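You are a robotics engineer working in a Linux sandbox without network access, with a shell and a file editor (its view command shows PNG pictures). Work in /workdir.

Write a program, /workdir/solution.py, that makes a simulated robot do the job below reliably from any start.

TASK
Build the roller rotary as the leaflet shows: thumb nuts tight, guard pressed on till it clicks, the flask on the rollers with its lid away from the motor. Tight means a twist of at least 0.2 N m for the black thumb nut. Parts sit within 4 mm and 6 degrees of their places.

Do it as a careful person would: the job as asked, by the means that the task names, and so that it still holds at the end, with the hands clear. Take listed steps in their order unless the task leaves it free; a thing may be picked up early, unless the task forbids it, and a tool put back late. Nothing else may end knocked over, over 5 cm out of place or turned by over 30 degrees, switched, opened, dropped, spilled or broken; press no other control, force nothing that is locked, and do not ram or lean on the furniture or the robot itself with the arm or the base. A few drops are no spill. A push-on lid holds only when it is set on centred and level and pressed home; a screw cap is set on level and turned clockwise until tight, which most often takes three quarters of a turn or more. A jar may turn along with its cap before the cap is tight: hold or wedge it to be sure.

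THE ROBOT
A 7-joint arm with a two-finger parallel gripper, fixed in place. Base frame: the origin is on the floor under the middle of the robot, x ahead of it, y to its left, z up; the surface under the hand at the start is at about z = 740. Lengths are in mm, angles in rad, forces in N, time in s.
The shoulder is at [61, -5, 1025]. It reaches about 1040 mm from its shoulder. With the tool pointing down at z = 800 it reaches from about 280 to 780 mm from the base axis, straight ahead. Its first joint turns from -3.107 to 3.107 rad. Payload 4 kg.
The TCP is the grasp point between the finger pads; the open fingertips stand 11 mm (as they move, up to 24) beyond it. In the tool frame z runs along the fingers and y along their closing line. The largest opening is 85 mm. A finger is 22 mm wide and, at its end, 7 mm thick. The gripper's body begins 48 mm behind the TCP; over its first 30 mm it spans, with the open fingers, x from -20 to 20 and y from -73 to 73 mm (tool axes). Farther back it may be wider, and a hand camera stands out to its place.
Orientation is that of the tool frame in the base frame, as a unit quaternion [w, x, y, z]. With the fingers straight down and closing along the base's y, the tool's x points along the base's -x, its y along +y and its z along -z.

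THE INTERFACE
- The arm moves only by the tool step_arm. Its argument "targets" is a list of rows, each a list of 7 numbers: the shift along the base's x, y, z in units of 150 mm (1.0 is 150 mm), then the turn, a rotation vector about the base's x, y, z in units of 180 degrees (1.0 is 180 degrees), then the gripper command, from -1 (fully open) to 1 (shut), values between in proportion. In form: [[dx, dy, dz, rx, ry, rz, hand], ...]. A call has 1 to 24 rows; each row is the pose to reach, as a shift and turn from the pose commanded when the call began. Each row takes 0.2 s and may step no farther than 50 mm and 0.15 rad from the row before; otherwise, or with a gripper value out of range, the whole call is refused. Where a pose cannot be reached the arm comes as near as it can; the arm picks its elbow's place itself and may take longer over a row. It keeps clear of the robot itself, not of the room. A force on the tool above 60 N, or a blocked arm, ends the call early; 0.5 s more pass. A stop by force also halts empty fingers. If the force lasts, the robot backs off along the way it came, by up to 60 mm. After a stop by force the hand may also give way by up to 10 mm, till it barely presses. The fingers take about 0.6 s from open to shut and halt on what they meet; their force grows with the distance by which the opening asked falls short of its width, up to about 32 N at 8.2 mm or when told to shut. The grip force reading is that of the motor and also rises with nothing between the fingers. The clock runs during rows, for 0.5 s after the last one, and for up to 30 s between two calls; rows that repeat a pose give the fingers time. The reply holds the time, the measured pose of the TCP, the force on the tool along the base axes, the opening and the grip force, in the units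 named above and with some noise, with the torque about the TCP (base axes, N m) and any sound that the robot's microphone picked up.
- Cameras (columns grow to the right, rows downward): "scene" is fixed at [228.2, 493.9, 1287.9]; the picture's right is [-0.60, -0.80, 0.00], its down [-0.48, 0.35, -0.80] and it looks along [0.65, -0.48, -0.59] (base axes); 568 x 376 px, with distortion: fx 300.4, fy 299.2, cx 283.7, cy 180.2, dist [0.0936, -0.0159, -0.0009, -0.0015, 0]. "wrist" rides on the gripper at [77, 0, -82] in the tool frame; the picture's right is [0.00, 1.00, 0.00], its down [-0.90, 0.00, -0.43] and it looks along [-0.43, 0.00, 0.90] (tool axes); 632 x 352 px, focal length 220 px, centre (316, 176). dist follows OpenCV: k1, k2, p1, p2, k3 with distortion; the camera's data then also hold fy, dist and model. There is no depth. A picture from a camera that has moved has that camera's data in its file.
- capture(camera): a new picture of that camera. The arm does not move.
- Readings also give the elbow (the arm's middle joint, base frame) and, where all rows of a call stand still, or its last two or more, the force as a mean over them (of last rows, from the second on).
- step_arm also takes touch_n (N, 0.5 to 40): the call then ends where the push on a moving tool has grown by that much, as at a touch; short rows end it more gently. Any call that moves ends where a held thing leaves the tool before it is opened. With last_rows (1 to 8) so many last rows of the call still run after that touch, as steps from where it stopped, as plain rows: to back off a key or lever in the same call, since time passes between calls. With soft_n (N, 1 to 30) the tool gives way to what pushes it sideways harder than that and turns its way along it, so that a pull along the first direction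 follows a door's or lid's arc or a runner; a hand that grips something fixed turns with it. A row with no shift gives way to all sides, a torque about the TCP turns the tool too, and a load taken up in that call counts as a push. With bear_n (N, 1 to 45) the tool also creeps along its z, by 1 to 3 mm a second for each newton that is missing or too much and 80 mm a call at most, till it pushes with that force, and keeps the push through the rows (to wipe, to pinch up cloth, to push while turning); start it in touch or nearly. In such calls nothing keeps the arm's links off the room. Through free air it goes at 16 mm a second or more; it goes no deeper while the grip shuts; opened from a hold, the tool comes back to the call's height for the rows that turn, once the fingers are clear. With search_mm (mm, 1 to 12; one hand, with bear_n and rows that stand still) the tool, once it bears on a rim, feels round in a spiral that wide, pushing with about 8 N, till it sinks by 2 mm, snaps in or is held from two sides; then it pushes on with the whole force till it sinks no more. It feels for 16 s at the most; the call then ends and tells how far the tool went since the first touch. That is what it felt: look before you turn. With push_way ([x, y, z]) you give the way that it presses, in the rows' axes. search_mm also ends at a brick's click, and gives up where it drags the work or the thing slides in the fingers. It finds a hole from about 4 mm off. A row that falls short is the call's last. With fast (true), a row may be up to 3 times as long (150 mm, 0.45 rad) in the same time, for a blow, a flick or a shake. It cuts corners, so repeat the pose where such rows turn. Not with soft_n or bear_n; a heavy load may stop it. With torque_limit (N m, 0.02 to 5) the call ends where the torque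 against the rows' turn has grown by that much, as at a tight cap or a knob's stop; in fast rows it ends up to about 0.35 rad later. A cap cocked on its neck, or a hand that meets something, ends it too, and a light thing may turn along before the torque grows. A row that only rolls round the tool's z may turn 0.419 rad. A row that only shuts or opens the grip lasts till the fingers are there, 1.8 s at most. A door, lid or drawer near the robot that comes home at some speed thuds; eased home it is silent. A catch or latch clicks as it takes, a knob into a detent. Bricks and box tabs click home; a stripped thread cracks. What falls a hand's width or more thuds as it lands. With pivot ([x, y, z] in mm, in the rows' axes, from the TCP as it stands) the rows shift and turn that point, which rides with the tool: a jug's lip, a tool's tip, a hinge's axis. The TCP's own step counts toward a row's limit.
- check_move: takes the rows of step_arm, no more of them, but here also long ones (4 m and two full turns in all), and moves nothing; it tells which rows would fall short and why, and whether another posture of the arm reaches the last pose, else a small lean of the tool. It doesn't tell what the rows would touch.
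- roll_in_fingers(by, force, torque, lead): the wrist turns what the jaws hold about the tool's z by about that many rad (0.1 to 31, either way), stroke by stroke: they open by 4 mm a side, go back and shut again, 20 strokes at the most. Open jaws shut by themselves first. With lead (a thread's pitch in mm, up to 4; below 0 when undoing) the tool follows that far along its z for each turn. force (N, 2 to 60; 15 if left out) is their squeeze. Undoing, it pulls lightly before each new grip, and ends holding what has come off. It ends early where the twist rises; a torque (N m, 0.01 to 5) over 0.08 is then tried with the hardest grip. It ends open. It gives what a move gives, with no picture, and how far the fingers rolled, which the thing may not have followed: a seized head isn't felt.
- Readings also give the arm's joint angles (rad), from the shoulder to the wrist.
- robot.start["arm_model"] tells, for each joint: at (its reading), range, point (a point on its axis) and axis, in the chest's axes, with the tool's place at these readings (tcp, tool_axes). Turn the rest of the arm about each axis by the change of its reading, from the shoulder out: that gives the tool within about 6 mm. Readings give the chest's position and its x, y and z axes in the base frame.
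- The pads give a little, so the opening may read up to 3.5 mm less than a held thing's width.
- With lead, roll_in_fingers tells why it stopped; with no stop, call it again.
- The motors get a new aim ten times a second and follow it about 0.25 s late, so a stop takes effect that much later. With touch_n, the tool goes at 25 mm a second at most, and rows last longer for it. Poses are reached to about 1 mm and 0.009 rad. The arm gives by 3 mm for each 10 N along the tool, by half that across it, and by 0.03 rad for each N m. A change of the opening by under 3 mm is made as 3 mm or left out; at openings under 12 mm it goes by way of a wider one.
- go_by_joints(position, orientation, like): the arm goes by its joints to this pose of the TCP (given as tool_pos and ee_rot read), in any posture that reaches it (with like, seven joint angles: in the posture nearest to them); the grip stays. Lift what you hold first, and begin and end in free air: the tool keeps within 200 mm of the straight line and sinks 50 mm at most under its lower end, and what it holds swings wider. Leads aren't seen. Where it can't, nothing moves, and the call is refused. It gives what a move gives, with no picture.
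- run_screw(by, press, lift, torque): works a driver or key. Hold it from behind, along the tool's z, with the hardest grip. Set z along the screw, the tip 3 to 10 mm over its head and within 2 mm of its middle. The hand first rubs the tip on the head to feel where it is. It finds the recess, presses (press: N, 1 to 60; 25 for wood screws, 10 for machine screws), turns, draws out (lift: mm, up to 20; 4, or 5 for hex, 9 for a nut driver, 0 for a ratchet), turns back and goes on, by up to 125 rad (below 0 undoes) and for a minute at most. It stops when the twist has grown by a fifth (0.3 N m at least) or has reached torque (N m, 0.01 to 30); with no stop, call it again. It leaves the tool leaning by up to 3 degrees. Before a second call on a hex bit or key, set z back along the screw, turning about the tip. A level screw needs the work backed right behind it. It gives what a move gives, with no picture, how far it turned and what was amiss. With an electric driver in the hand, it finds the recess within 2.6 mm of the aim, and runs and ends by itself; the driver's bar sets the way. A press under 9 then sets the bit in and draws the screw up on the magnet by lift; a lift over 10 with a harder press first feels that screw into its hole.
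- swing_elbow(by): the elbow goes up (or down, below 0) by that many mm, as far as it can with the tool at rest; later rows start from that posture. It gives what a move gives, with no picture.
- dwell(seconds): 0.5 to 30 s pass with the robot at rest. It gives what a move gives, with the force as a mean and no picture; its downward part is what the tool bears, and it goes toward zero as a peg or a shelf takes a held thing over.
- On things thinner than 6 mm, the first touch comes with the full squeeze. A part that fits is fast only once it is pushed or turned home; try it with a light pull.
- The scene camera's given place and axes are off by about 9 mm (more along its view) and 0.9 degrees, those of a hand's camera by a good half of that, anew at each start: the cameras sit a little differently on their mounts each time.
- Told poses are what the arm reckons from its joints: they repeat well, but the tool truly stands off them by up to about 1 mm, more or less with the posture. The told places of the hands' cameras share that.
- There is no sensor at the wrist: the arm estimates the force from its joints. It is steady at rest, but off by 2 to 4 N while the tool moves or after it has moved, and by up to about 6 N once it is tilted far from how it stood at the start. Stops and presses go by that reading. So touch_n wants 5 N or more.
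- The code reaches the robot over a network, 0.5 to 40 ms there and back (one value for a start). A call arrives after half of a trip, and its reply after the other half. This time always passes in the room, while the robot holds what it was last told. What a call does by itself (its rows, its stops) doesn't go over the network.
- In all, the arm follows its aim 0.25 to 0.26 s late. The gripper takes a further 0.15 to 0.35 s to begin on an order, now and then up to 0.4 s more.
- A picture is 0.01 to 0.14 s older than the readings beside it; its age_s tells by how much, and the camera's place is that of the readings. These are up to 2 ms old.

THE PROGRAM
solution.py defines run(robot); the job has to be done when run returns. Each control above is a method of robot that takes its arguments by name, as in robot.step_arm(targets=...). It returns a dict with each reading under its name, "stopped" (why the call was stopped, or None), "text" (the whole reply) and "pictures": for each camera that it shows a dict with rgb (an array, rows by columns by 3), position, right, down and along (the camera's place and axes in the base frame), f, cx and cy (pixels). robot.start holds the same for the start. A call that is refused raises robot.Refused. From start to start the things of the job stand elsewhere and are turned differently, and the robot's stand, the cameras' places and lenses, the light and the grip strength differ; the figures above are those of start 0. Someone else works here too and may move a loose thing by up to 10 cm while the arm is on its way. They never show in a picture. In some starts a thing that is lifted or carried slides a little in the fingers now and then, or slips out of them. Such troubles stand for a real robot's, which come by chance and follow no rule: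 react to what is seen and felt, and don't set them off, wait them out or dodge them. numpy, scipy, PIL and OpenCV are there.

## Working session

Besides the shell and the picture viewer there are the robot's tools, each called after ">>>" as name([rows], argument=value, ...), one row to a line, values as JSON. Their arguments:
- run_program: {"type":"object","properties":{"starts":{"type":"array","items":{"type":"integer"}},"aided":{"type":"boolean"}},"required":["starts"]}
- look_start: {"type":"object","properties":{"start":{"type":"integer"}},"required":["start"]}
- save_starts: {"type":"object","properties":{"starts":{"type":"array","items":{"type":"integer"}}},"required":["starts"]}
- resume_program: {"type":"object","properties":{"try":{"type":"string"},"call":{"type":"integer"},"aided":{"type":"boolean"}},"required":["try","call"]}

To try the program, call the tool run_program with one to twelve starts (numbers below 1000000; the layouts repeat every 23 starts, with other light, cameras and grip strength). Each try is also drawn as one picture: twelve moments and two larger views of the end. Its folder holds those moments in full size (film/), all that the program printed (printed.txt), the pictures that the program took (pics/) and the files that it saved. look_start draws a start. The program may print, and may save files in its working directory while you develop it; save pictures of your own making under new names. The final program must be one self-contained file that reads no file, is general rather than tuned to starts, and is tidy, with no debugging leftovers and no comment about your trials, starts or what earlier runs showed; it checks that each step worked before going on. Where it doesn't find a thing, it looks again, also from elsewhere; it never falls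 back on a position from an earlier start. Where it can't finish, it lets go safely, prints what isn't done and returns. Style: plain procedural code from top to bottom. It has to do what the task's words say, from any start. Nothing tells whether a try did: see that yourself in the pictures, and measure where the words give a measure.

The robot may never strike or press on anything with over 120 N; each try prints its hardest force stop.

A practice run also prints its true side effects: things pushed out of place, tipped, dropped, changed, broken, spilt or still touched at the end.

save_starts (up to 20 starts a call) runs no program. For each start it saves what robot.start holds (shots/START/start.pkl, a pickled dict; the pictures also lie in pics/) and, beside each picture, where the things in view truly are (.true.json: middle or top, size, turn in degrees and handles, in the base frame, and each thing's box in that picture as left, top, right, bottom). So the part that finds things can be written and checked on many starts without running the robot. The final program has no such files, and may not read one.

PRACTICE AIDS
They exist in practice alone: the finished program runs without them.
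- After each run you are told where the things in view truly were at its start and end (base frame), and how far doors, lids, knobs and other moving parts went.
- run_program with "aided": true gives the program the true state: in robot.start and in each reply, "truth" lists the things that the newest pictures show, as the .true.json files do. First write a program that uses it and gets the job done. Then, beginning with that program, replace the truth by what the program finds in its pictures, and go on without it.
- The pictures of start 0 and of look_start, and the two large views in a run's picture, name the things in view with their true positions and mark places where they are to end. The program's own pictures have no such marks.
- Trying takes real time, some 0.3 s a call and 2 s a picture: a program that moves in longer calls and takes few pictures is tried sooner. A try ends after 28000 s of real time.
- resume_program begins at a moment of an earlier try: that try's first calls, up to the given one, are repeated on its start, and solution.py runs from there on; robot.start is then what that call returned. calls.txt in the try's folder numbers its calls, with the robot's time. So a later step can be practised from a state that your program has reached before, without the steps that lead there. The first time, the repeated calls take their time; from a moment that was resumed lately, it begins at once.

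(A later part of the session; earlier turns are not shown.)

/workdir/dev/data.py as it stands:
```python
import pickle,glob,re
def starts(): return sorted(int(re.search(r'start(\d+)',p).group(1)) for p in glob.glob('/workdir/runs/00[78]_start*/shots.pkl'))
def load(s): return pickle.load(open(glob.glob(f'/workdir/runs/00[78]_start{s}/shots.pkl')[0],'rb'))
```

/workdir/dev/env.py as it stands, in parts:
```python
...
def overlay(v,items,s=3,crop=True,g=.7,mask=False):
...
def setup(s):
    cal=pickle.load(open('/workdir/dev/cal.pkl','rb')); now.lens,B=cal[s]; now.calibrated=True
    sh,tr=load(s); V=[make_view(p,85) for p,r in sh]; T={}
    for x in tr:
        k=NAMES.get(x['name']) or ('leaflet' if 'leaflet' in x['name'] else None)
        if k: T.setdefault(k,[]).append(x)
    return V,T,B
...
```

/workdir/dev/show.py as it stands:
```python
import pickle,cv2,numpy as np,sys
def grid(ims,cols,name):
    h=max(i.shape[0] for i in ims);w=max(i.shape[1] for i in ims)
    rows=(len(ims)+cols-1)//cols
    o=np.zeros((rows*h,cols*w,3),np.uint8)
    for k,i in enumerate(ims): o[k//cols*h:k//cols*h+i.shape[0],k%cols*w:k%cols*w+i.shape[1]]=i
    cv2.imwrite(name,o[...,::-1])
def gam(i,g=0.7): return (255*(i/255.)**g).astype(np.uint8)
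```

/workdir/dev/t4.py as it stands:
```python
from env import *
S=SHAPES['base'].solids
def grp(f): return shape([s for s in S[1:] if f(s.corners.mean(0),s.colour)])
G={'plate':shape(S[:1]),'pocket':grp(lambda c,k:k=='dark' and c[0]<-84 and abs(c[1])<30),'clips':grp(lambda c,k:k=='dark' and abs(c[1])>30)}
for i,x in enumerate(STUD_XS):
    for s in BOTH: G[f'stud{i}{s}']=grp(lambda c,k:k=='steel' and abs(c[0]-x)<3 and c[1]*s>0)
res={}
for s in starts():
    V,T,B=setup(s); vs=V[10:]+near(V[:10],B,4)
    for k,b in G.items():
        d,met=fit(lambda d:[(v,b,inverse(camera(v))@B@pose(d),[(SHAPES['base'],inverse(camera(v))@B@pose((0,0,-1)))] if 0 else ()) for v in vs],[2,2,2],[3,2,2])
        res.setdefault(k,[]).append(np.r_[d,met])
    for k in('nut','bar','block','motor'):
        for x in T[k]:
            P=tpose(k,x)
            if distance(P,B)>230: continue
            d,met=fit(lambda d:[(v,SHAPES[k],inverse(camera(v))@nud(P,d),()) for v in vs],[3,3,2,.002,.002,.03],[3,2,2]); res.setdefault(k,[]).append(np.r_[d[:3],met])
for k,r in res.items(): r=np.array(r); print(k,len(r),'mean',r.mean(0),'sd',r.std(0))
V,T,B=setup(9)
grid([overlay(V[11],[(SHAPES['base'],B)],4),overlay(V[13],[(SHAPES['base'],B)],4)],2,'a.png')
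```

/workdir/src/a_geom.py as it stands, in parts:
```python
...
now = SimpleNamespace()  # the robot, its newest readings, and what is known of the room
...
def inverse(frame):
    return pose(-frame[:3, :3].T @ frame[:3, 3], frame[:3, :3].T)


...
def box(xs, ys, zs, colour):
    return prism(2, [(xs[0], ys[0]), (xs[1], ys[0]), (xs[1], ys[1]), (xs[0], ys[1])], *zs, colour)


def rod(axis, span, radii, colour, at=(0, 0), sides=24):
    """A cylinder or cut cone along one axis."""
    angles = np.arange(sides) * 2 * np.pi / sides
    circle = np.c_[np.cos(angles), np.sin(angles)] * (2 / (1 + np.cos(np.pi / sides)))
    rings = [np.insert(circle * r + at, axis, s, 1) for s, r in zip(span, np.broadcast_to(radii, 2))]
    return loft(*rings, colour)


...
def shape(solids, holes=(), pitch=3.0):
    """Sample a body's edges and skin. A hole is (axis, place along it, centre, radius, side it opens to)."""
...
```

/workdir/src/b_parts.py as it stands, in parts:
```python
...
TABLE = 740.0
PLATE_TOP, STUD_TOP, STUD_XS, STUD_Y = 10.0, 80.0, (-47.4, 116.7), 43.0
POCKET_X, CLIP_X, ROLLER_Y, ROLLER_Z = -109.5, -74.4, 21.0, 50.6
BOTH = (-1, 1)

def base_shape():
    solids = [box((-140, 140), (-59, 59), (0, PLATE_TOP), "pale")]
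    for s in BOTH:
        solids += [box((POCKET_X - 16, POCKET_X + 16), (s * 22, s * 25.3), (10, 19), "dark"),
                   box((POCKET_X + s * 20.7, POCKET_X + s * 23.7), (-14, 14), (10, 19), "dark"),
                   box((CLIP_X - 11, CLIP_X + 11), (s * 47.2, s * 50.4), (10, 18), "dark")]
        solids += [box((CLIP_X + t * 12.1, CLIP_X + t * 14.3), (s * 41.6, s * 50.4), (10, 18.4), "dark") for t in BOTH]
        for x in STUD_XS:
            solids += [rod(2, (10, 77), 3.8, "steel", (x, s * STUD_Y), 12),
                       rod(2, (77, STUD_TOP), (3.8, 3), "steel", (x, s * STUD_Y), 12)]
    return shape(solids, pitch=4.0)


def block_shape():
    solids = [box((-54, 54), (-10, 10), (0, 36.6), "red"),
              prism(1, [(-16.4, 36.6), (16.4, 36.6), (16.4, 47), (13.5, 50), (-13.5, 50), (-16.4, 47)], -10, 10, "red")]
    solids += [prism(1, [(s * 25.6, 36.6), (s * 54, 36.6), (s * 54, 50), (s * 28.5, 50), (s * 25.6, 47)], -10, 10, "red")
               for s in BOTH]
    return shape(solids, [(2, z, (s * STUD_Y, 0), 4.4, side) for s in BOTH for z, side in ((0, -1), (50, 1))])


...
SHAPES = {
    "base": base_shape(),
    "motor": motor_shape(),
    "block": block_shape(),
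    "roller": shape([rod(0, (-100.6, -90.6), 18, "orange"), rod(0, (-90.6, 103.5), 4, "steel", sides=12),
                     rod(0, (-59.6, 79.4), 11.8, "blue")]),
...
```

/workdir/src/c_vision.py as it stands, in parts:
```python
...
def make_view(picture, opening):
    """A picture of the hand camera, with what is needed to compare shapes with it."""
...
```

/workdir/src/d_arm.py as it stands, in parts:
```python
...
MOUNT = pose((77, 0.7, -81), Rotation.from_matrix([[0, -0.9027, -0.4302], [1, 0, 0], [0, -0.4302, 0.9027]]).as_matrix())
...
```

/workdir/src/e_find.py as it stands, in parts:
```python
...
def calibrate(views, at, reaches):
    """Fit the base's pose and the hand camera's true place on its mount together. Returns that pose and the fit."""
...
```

```bash
cd /workdir/runs/009_start0 && grep -v ' send \| view \| travel ' log.txt | cut -c1-260; grep -n ' send ' log.txt | sed -n '14,42p' | cut -c1-200; tail -8 log.txt | cut -c1-200
```

```text
[64|50] survey [-2.02  0.7   5.29] [('base', [619.0, 123.0, 740.0]), ('leaflet', [883.0, -419.0, 742.0]), ('leaflet', [867.0, 104.0, 742.0]), ('nut', [432.0, -9.0, 740.0]), ('nut', [723.0, 163.0, 739.0]), ('nut', [356.0, -55.0, 740.0]), ('guard', [634.0, -203.
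[64|50] route motor [ 613.72 -312.36  759.85] direct [array([-93.93,  -0.13,  -0.08,   0.  ]), array([-93.31,   0.  ,  -0.  ,   0.  ])] 61.50 61.50
[73|54] sight motor [ 0.14  0.46 -0.1 ] [0.01 0.02 0.41] 0.86
[84|61] hold [-0.1   0.54 -0.52] [ 0.05 -0.34 -0.08] 0.81
[84|61] base [ 0.38 -0.42 -0.09] [-0.   -0.    0.01] 0.75
[86|63] insert motor 0 short 1.26 [0.29 0.44]
[90|65] base [ 0.16 -0.35 -0.54] [-0.    0.01 -0.02] 0.78
[90|65] seated motor [-0.48 -0.05  1.69] [0.13 0.05 0.27] 0.71
[90|65] base [ 0.16 -0.35 -0.54] [-0.    0.01 -0.02] 0.78
[90|65] route block [436.57 123.64 738.73] direct [array([-175.17,   -0.16,    0.04,    0.  ]), array([176.69,   0.  ,  -0.  ,   0.  ])] 40 27
[95|68] sight block [-0.08 -0.43 -0.38] [ 0.02  0.01 -0.08] 0.94
[104|74] hold [-0.4   0.81 -0.43] [ 0.04 -0.   -0.06] 0.87
[104|74] base [-0.53 -0.36 -0.37] [-0.    0.02  0.14] 0.82
[109|78] insert block 0 short 1.05 [ 0.21 -0.08]
[113|81] base [-0.35 -0.64 -0.57] [0.   0.02 0.12] 0.70
[113|81] seated block [-1.17  0.74 -0.81] [ 0.44  0.69 -0.03] 0.90
[113|81] base [-0.35 -0.64 -0.57] [0.   0.02 0.12] 0.70
[113|81] route block [ 366.13 -236.08  738.92] direct [array([-154.63,   -0.05,    0.03,    0.  ]), array([176.69,   0.  ,  -0.  ,   0.  ])] 40 40
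[118|83] sight block [ 0.21 -0.39 -0.4 ] [ 0.04 -0.05 -0.14] 0.89
[128|90] hold [-0.35  0.74 -0.32] [ 0.02 -0.03  0.08] 0.88
[128|90] base [-0.94  0.33 -0.22] [ 0.01  0.01 -0.03] 0.68
[132|95] insert block 0 short 1.09 [ 0.02 -0.57]
[137|98] base [-0.51 -0.44 -0.25] [0.01 0.03 0.08] 0.66
[137|98] seated block [-1.62  0.38 -1.13] [ 0.05  0.66 -0.04] 0.96
[137|98] base [-0.51 -0.44 -0.25] [0.01 0.03 0.08] 0.66
[137|98] route roller [629.73 408.06 763.61] direct [array([-89.98,   0.57,   0.  ,  -0.  ]), array([-93.31,   0.  ,  -0.  ,   0.  ])] 30.60 43.60
[142|101] sight roller [0.16 0.49 1.36] [-0.19  0.95 -0.22] 0.72
[151|107] hold [-0.29  0.66  0.73] [ 0.04 -0.69  0.08] 0.94
[151|107] base [ 0.57 -0.1  -0.19] [-0.    0.   -0.05] 0.88
[154|109] insert roller 0 short 1.59 [0.43 0.4 ]
[158|112] base [ 0.37  0.08 -0.34] [ 0.    0.   -0.05] 0.83
[158|112] seated roller [0.68 0.42 2.1 ] [ 0.64 -0.17  0.01] 0.82
[158|112] base [ 0.37  0.08 -0.34] [ 0.    0.   -0.05] 0.83
[158|112] route roller [692.21 407.97 762.79] direct [array([-89.73,   1.01,  -4.99,   0.  ]), array([-93.31,   0.  ,  -0.  ,   0.  ])] 30.60 30.60
[162|114] sight roller [0.03 0.44 1.65] [-0.97 -0.44 -0.5 ] 0.70
[172|120] hold [-0.41  0.64 -0.1 ] [ 0.02 -0.19  0.01] 0.87
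[172|120] base [ 0.67 -0.05 -0.13] [0.01 0.01 0.  ] 0.68
[174|122] insert roller 0 short 1.83 [0.21 0.14]
[178|125] base [ 0.38  0.11 -0.35] [ 0.    0.02 -0.02] 0.62
[178|125] seated roller [0.67 0.59 2.17] [ 0.85  0.07 -0.  ] 0.79
[178|125] base [ 0.38  0.11 -0.35] [ 0.    0.02 -0.02] 0.62
[178|125] route bar [734.47 -75.16 744.34] direct [array([86.86,  4.95, -0.34,  0.  ]), array([176.69,   0.29,   4.99,  -0.  ])] 40 27
[187|129] sight bar [ 0.1  -0.05 -0.18] [-0.03  0.   -0.14] 0.98
[197|137] hold [ 0.57  0.81 -0.75] [-0.01  0.37  0.01] 0.96
[197|137] base [-0.8   0.21 -0.4 ] [ 0.02  0.03 -0.02] 0.45
[200|140] insert bar 0 short 0.45 [ 0.58 -0.71]
[203|143] base [-0.38  0.09 -0.68] [0.02 0.02 0.08] 0.53
[203|143] seated bar [ 0.59 -0.28  2.57] [ 0.01 -0.22 -0.1 ] 0.96
[203|143] base [-0.38  0.09 -0.68] [0.02 0.02 0.08] 0.53
[203|143] route bar [ 482.72 -165.72  744.2 ] direct [array([124.4 ,  -0.02,   0.03,   0.  ]), array([176.69,  -0.  ,   0.  ,   0.  ])] 40 40
[208|145] sight bar [-0.82  0.04 -0.13] [-0.01 -0.01  0.08] 0.94
[217|151] hold [ 0.02  0.82 -0.55] [-0.02  0.29  0.15] 0.92
[217|151] base [-0.83 -0.41 -0.39] [-0.01  0.02 -0.  ] 0.68
[219|154] insert bar 0 short -0.10 [0.17 0.06]
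[223|156] base [-1.1  -0.44 -0.16] [0.01 0.02 0.  ] 0.67
[223|156] seated bar [0.   0.29 1.52] [-0.14 -0.32  0.22] 0.85
[223|156] base [-1.1  -0.44 -0.16] [0.01 0.02 0.  ] 0.67
[223|156] route nut [432.14  -8.82 739.63] direct [array([-179.51,   -0.01,   -0.  ,    0.  ]), array([176.69,   0.  ,  -0.  ,   0.  ])] 46 46
[227|158] sight nut [-0.23 -0.36 -0.12] [-0.   -0.01  0.11] 0.86
39:[64|49] send 14 {} [ 0.12 -0.02  0.1 ] [ 1.41 -1.41  2.83] F[0, 1, 0] w85.1 j[0.5, 0.8, 0.5, 1.2, -0.3, 1.2, -1.6]  
43:[66|51] send 3 {} [ 0.02 -0.12  0.2 ] [ 1.41 -1.41  2.83] F[0, 1, 0] w62.4 j[0.5, 0.8, 0.5, 1.2, -0.3, 1.2, -1.6]  
45:[72|53] send 24 {} [-0.1  -0.15 -0.3 ] [ 2.12 -1.5   3.61] F[0, 1, 0] w62.1 j[-0.6, 0.9, -0.2, 0.9, 0.2, 1.4, 1.9]  
46:[73|53] send 3 {} [-0.   -0.05 -0.  ] [-2.07  0.05  0.78] F[1, -1, 0] w62.4 j[-0.6, 1.0, -0.2, 1.0, 0.2, 1.2, 1.9]  
49:[74|54] send 2 {} [-0.71  0.37 -0.1 ] [-2.27 -0.31  2.14] F[-1, 0, 0] w62.1 j[-0.6, 1.0, -0.2, 1.0, 0.2, 1.2, 1.9]  
50:[76|55] send 3 {'touch_n': 10} [-0.75 -0.23  0.1 ] [-2.27 -0.31  2.14] F[0, 1, 0] w62.1 j[-0.6, 1.0, -0.2, 1.0, 0.2, 1.1, 1.9]  
51:[78|56] send 3 {} [-0.85 -0.13  0.1 ] [-2.36 -3.13  2.14] F[0, 2, 0] w41.9 j[-0.6, 1.0, -0.2, 1.1, 0.2, 1.1, 1.9]  
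52:[79|57] send 6 {} [-0.35 -0.13  0.01] [ 0.55 -0.39  2.14] F[-1, 1, -4] w41.9 j[-0.6, 1.0, -0.2, 1.0, 0.2, 1.2, 1.9]  
54:[84|60] send 18 {} [-0.6   0.08  0.25] [-1.37  1.46  5.38] F[0, 0, -3] w41.9 j[0.3, 0.9, -0.2, 1.1, 0.2, 1.1, 1.0]  
58:[84|62] send 2 {} [-1.01 -0.36 -0.24] [-3.59  6.72  6.71] F[0, 0, -2] w41.9 j[0.3, 1.0, -0.2, 1.2, 0.2, 1.1, 1.0]  
59:[86|63] send 2 {'touch_n': 12} [0.29 0.44 3.26] [-3.76  1.07  6.7 ] F[0, 0, 4] w41.9 j[0.3, 1.0, -0.2, 1.2, 0.2, 1.0, 1.0]  
61:[88|64] send 3 {} [0.09 0.44 3.26] [-6.59  1.15  6.7 ] F[1, 0, 1] w61.6 j[0.3, 1.0, -0.2, 1.2, 0.2, 1.0, 1.0]  
62:[89|64] send 3 {} [-0.49  0.01 -0.04] [-5.21 -0.31  6.7 ] F[2, 0, -2] w61.6 j[0.3, 1.0, -0.2, 1.2, 0.2, 1.1, 1.0]  
63:[90|65] send 2 {} [-0.55 -0.04  0.56] [-3.84 -1.76  6.7 ] F[1, 2, 0] w61.6 j[0.3, 0.9, -0.2, 1.1, 0.2, 1.1, 1.0]  
69:[92|66] send 3 {} [-0.55 -0.04  0.16] [-6.59  1.15  6.7 ] F[1, 2, 0] w40.3 j[0.3, 0.9, -0.2, 1.1, 0.2, 1.1, 1.0]  
71:[95|67] send 14 {} [-0.46  0.17  0.51] [ 6.87 -0.46  3.71] F[-2, 0, 0] w40.3 j[0.4, 0.4, 0.1, 1.9, -0.1, 0.8, -0.2]  
74:[96|68] send 2 {} [-0.18  0.22 -0.41] [4.48 1.29 5.18] F[0, 1, 0] w40.3 j[0.4, 0.5, 0.1, 2.0, -0.1, 0.7, -0.2]  
75:[99|69] send 4 {'touch_n': 10} [-0.04 -0.16 -0.21] [6.48 1.37 5.18] F[1, -1, 0] w40.3 j[0.4, 0.6, 0.1, 2.0, -0.1, 0.6, -0.1]  
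76:[100|70] send 3 {} [-0.14 -0.16 -0.01] [4.48 1.29 5.18] F[0, -1, 0] w20.0 j[0.4, 0.6, 0.1, 2.0, -0.1, 0.6, -0.1]  
77:[102|72] send 6 {} [-0.54  0.64  0.36] [6.48 1.37 5.18] F[0, 0, -4] w20.0 j[0.4, 0.4, 0.1, 1.9, -0.1, 0.8, -0.2]  
79:[104|73] send 7 {} [-0.52 -0.23 -0.36] [2.11 3.94 3.75] F[0, 0, -3] w20.0 j[0.4, 0.8, 0.1, 1.2, -0.1, 1.2, -0.3]  
83:[105|74] send 2 {} [0.11 0.72 0.25] [2.79 2.74 2.36] F[0, 0, -2] w20.0 j[0.4, 0.8, 0.1, 1.2, -0.1, 1.2, -0.3]  
84:[109|78] send 8 {'touch_n': 12} [ 0.21 -0.08  3.05] [0.79 2.8  2.36] F[0, -1, 2] w20.0 j[0.4, 0.9, 0.2, 1.3, -0.1, 1.0, -0.2]  
86:[111|80] send 3 {} [-0.09 -0.18  3.05] [2.79 2.74 2.36] F[0, -1, 0] w26.9 j[0.4, 0.9, 0.2, 1.3, -0.1, 1.0, -0.2]  
87:[112|80] send 3 {} [ 0.09 -0.3   0.65] [2.73 0.74 2.36] F[0, 2, 0] w26.9 j[0.4, 0.9, 0.2, 1.3, -0.1, 1.0, -0.3]  
88:[113|80] send 2 {} [-0.16  0.18 -0.05] [2.79 2.74 2.36] F[0, 1, -1] w26.9 j[0.4, 0.8, 0.2, 1.2, -0.1, 1.1, -0.3]  
94:[114|82] send 3 {} [ 0.04  0.08 -0.05] [2.79 2.74 2.36] F[0, 1, -1] w40.8 j[0.4, 0.8, 0.2, 1.2, -0.1, 1.1, -0.3]  
96:[118|83] send 14 {} [-1.21 -0.04  0.22] [2.42 1.83 4.88] F[0, -1, 0] w40.8 j[-0.6, 0.4, 0.1, 2.0, -0.0, 0.8, 1.1]  
99:[119|84] send 2 {} [-0.22 -0.14 -0.09] [1.24 4.58 7.36] F[-1, 1, 0] w40.8 j[-0.6, 0.5, 0.0, 2.0, -0.0, 0.7, 1.1]  
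[227|158] send 7 {} [-0.33 -0.09 -0.08] [0.07 4.07 7.41] F[0, 0, 0] w46.4 j[0.0, 0.4, 0.1, 2.0, -0.1, 0.7, 0.1]  
[227|158] view 35
[227|158] sight nut [-0.23 -0.36 -0.12] [-0.   -0.01  0.11] 0.86
[228|159] send 2 {} [-0.2   0.26 -0.16] [0.1  2.16 3.52] F[0, 0, 1] w46.4 j[0.0, 0.5, 0.1, 2.1, -0.1, 0.6, 0.1]  
[230|160] send 4 {'touch_n': 10} [-0.21  0.37 -0.36] [0.1  2.16 3.52] F[1, 0, 0] w46.4 j[0.0, 0.6, 0.1, 2.1, -0.1, 0.4, 0.1]  
[232|161] send 3 {} [-0.31  0.47  0.14] [0.1  2.16 3.52] F[1, 0, 1] w0.0 j[0.0, 0.6, 0.1, 2.1, -0.1, 0.4, 0.1]  
[234|161] send 3 {} [-0.31  0.47  0.14] [0.1  2.16 3.52] F[1, 0, 1] w46.4 j[0.0, 0.6, 0.1, 2.1, -0.1, 0.4, 0.1]  
[234|162] send 2 {} [0.1  0.36 0.14] [0.1  2.16 5.52] F[-1, 1, -1] w46.4 j[0.0, 0.5, 0.1, 2.1, -0.1, 0.6, 0.1]  
```

View /workdir/runs/009_start0/film.png

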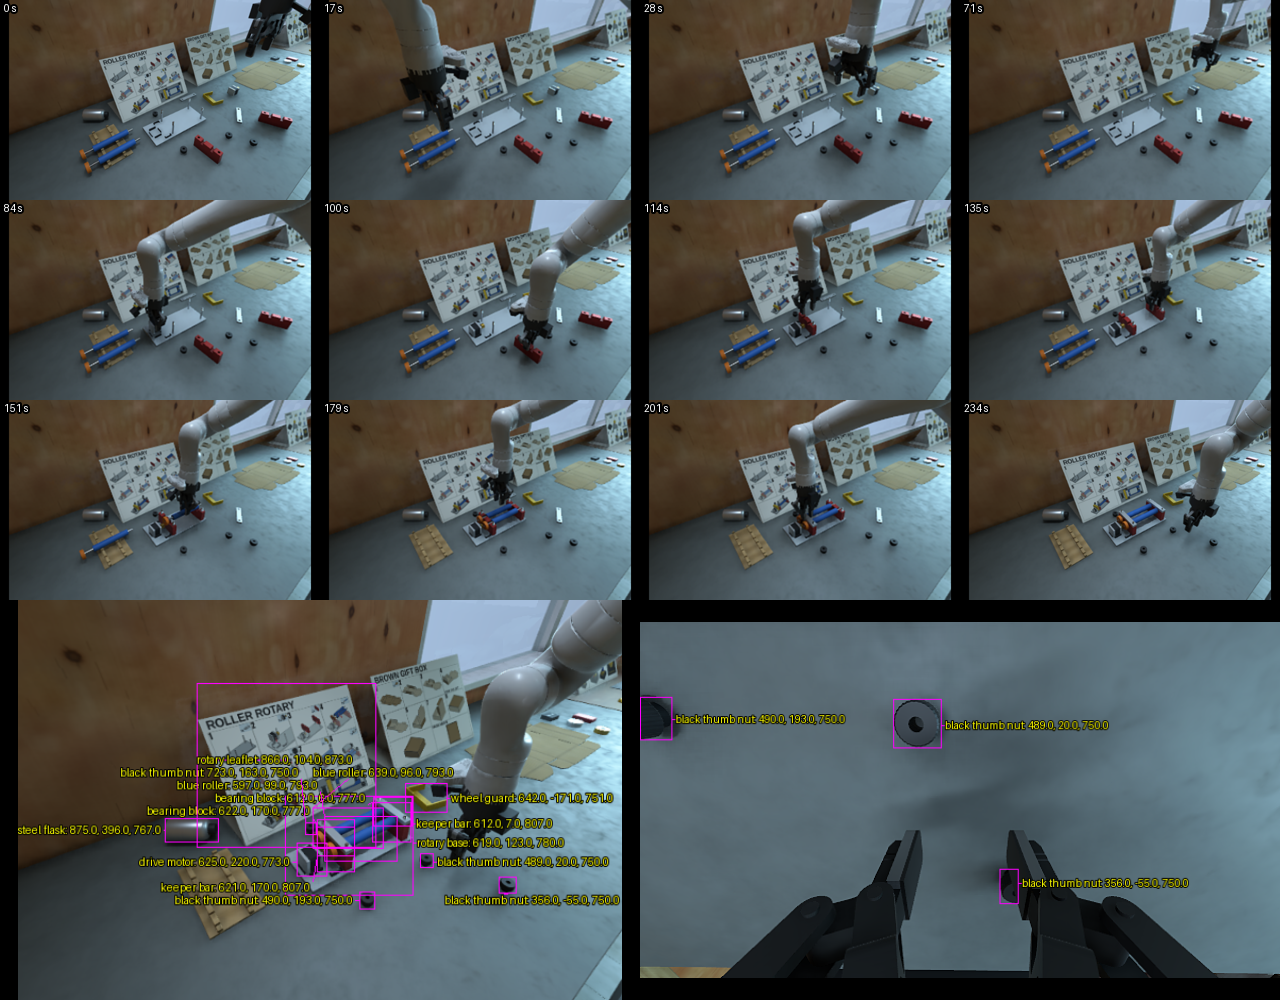

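```bash
cd /workdir && python - <<'E'
s=open('src/b_parts.py').read()
s=s.replace("PLATE_TOP, STUD_TOP, STUD_XS, STUD_Y = 10.0, 80.0, (-47.4, 116.7), 43.0","PLATE_TOP, STUD_TOP, STUD_XS, STUD_Y = 12.0, 80.4, (-47.4, 116.8), 43.0").replace("21.0, 50.6","21.0, 53.0")
a=s.index('def base_shape'); b=s.index('def block_shape')
s=s[:a]+'''def base_shape():
    solids = [box((-140, 140), (-59, 59), (0, 11.4), "pale")]
    for s in BOTH:
        solids += [box((POCKET_X - 16, POCKET_X + 16), (s * 22, s * 25.3), (11.4, 20.8), "dark"),
                   box((POCKET_X + s * 20.7, POCKET_X + s * 23.7), (-14, 14), (11.4, 20.8), "dark"),
                   box((CLIP_X - 11, CLIP_X + 11), (s * 47.2, s * 50.4), (11.4, 19), "dark")]
        solids += [box((CLIP_X + t * 12.1, CLIP_X + t * 14.3), (s * 41.6, s * 50.4), (11.4, 19.3), "dark") for t in BOTH]
        for x in STUD_XS:
            solids += [rod(2, (11.4, 77.4), 3.8, "steel", (x, s * STUD_Y), 12),
                       rod(2, (77.4, STUD_TOP), (3.8, 3), "steel", (x, s * STUD_Y), 12)]
    return shape(solids, pitch=4.0)


'''+s[b:]
open('src/b_parts.py','w').write(s)
E
cd dev && cat > t7.py <<'E'
from env import *
out={}
for s in starts():
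    V,T,B=setup(s); now.things=[]
    B,now.lens,met=calibrate(V,B,(4,3,2,2)); out[s]=(now.lens,B)
pickle.dump(out,open('cal.pkl','wb'))
E
python t7.py; sed -i "s/^V,T,B=setup(9)/exit()/" t4.py; python t4.py
cat >> env.py <<'E'
def runview(run,n):
    d=pickle.load(open(glob.glob(f'/workdir/runs/{run}*/v{n:03d}.pkl')[0],'rb')); now.lens=d['lens']; now.calibrated=d['calibrated']
    rgb=cv2.imdecode(d['jpg'],1); R=d['told']
    v=make_view(dict(right=R[:3,0],down=R[:3,1],along=R[:3,2],position=R[:3,3],rgb=rgb,f=d['f'],cx=d['centre'][0]+.5,cy=d['centre'][1]+.5),d['opening'])
    now.things=[SimpleNamespace(kind=k,at=at,done=dn) for k,at,dn,h in d['things']]; now.held=None; now.tool=d['tool']; now.hold=d['hold']
    for t,x in zip(now.things,d['things']):
        if x[3]: now.held=t; t.at=v.told@inverse(MOUNT)@d['hold']
        if t.kind=='base': now.base=t
    return v
E
cat > sv.py <<'E'
from env import *
run=sys.argv[1]; ims=[]
for n in sys.argv[2:]:
    v=runview(run,int(n.rstrip('rm'))); ims.append(overlay(v,[] if 'r' in n else [(SHAPES[t.kind],t.at) for t in now.things],1.2 if len(sys.argv)>4 else 2,crop=False,mask='m' in n))
grid(ims,2 if len(ims)>2 else 1,'a.png')
E
python sv.py 009_start0 15m 18m 19m 24m 30m 31m
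```

```text
plate 14 mean [-0.06 -0.   -0.16  0.89] sd [0.13 0.03 0.11 0.03]
pocket 14 mean [-0.09 -0.02  0.13  0.76] sd [0.3  0.04 0.27 0.02]
clips 14 mean [-0.02  0.   -0.4   0.71] sd [0.13 0.05 0.21 0.02]
stud0-1 14 mean [-0.01  0.01  0.02  0.85] sd [0.14 0.07 0.2  0.04]
stud01 14 mean [-0.02  0.01  0.18  0.79] sd [0.12 0.1  0.21 0.05]
stud1-1 14 mean [-0.03 -0.04  0.37  0.87] sd [0.12 0.05 0.26 0.05]
stud11 14 mean [0.24 0.06 0.1  0.86] sd [0.27 0.08 0.27 0.05]
nut 31 mean [-0.11  0.02 -0.09  0.92] sd [0.72 0.68 0.44 0.02]
bar 5 mean [-0.08 -0.   -0.03  0.9 ] sd [0.44 0.76 0.32 0.04]
block 10 mean [-0.06 -0.34 -0.08  0.88] sd [0.71 0.35 0.29 0.05]
motor 6 mean [ 0.08 -0.43 -0.36  0.84] sd [0.74 0.46 0.38 0.02]
```

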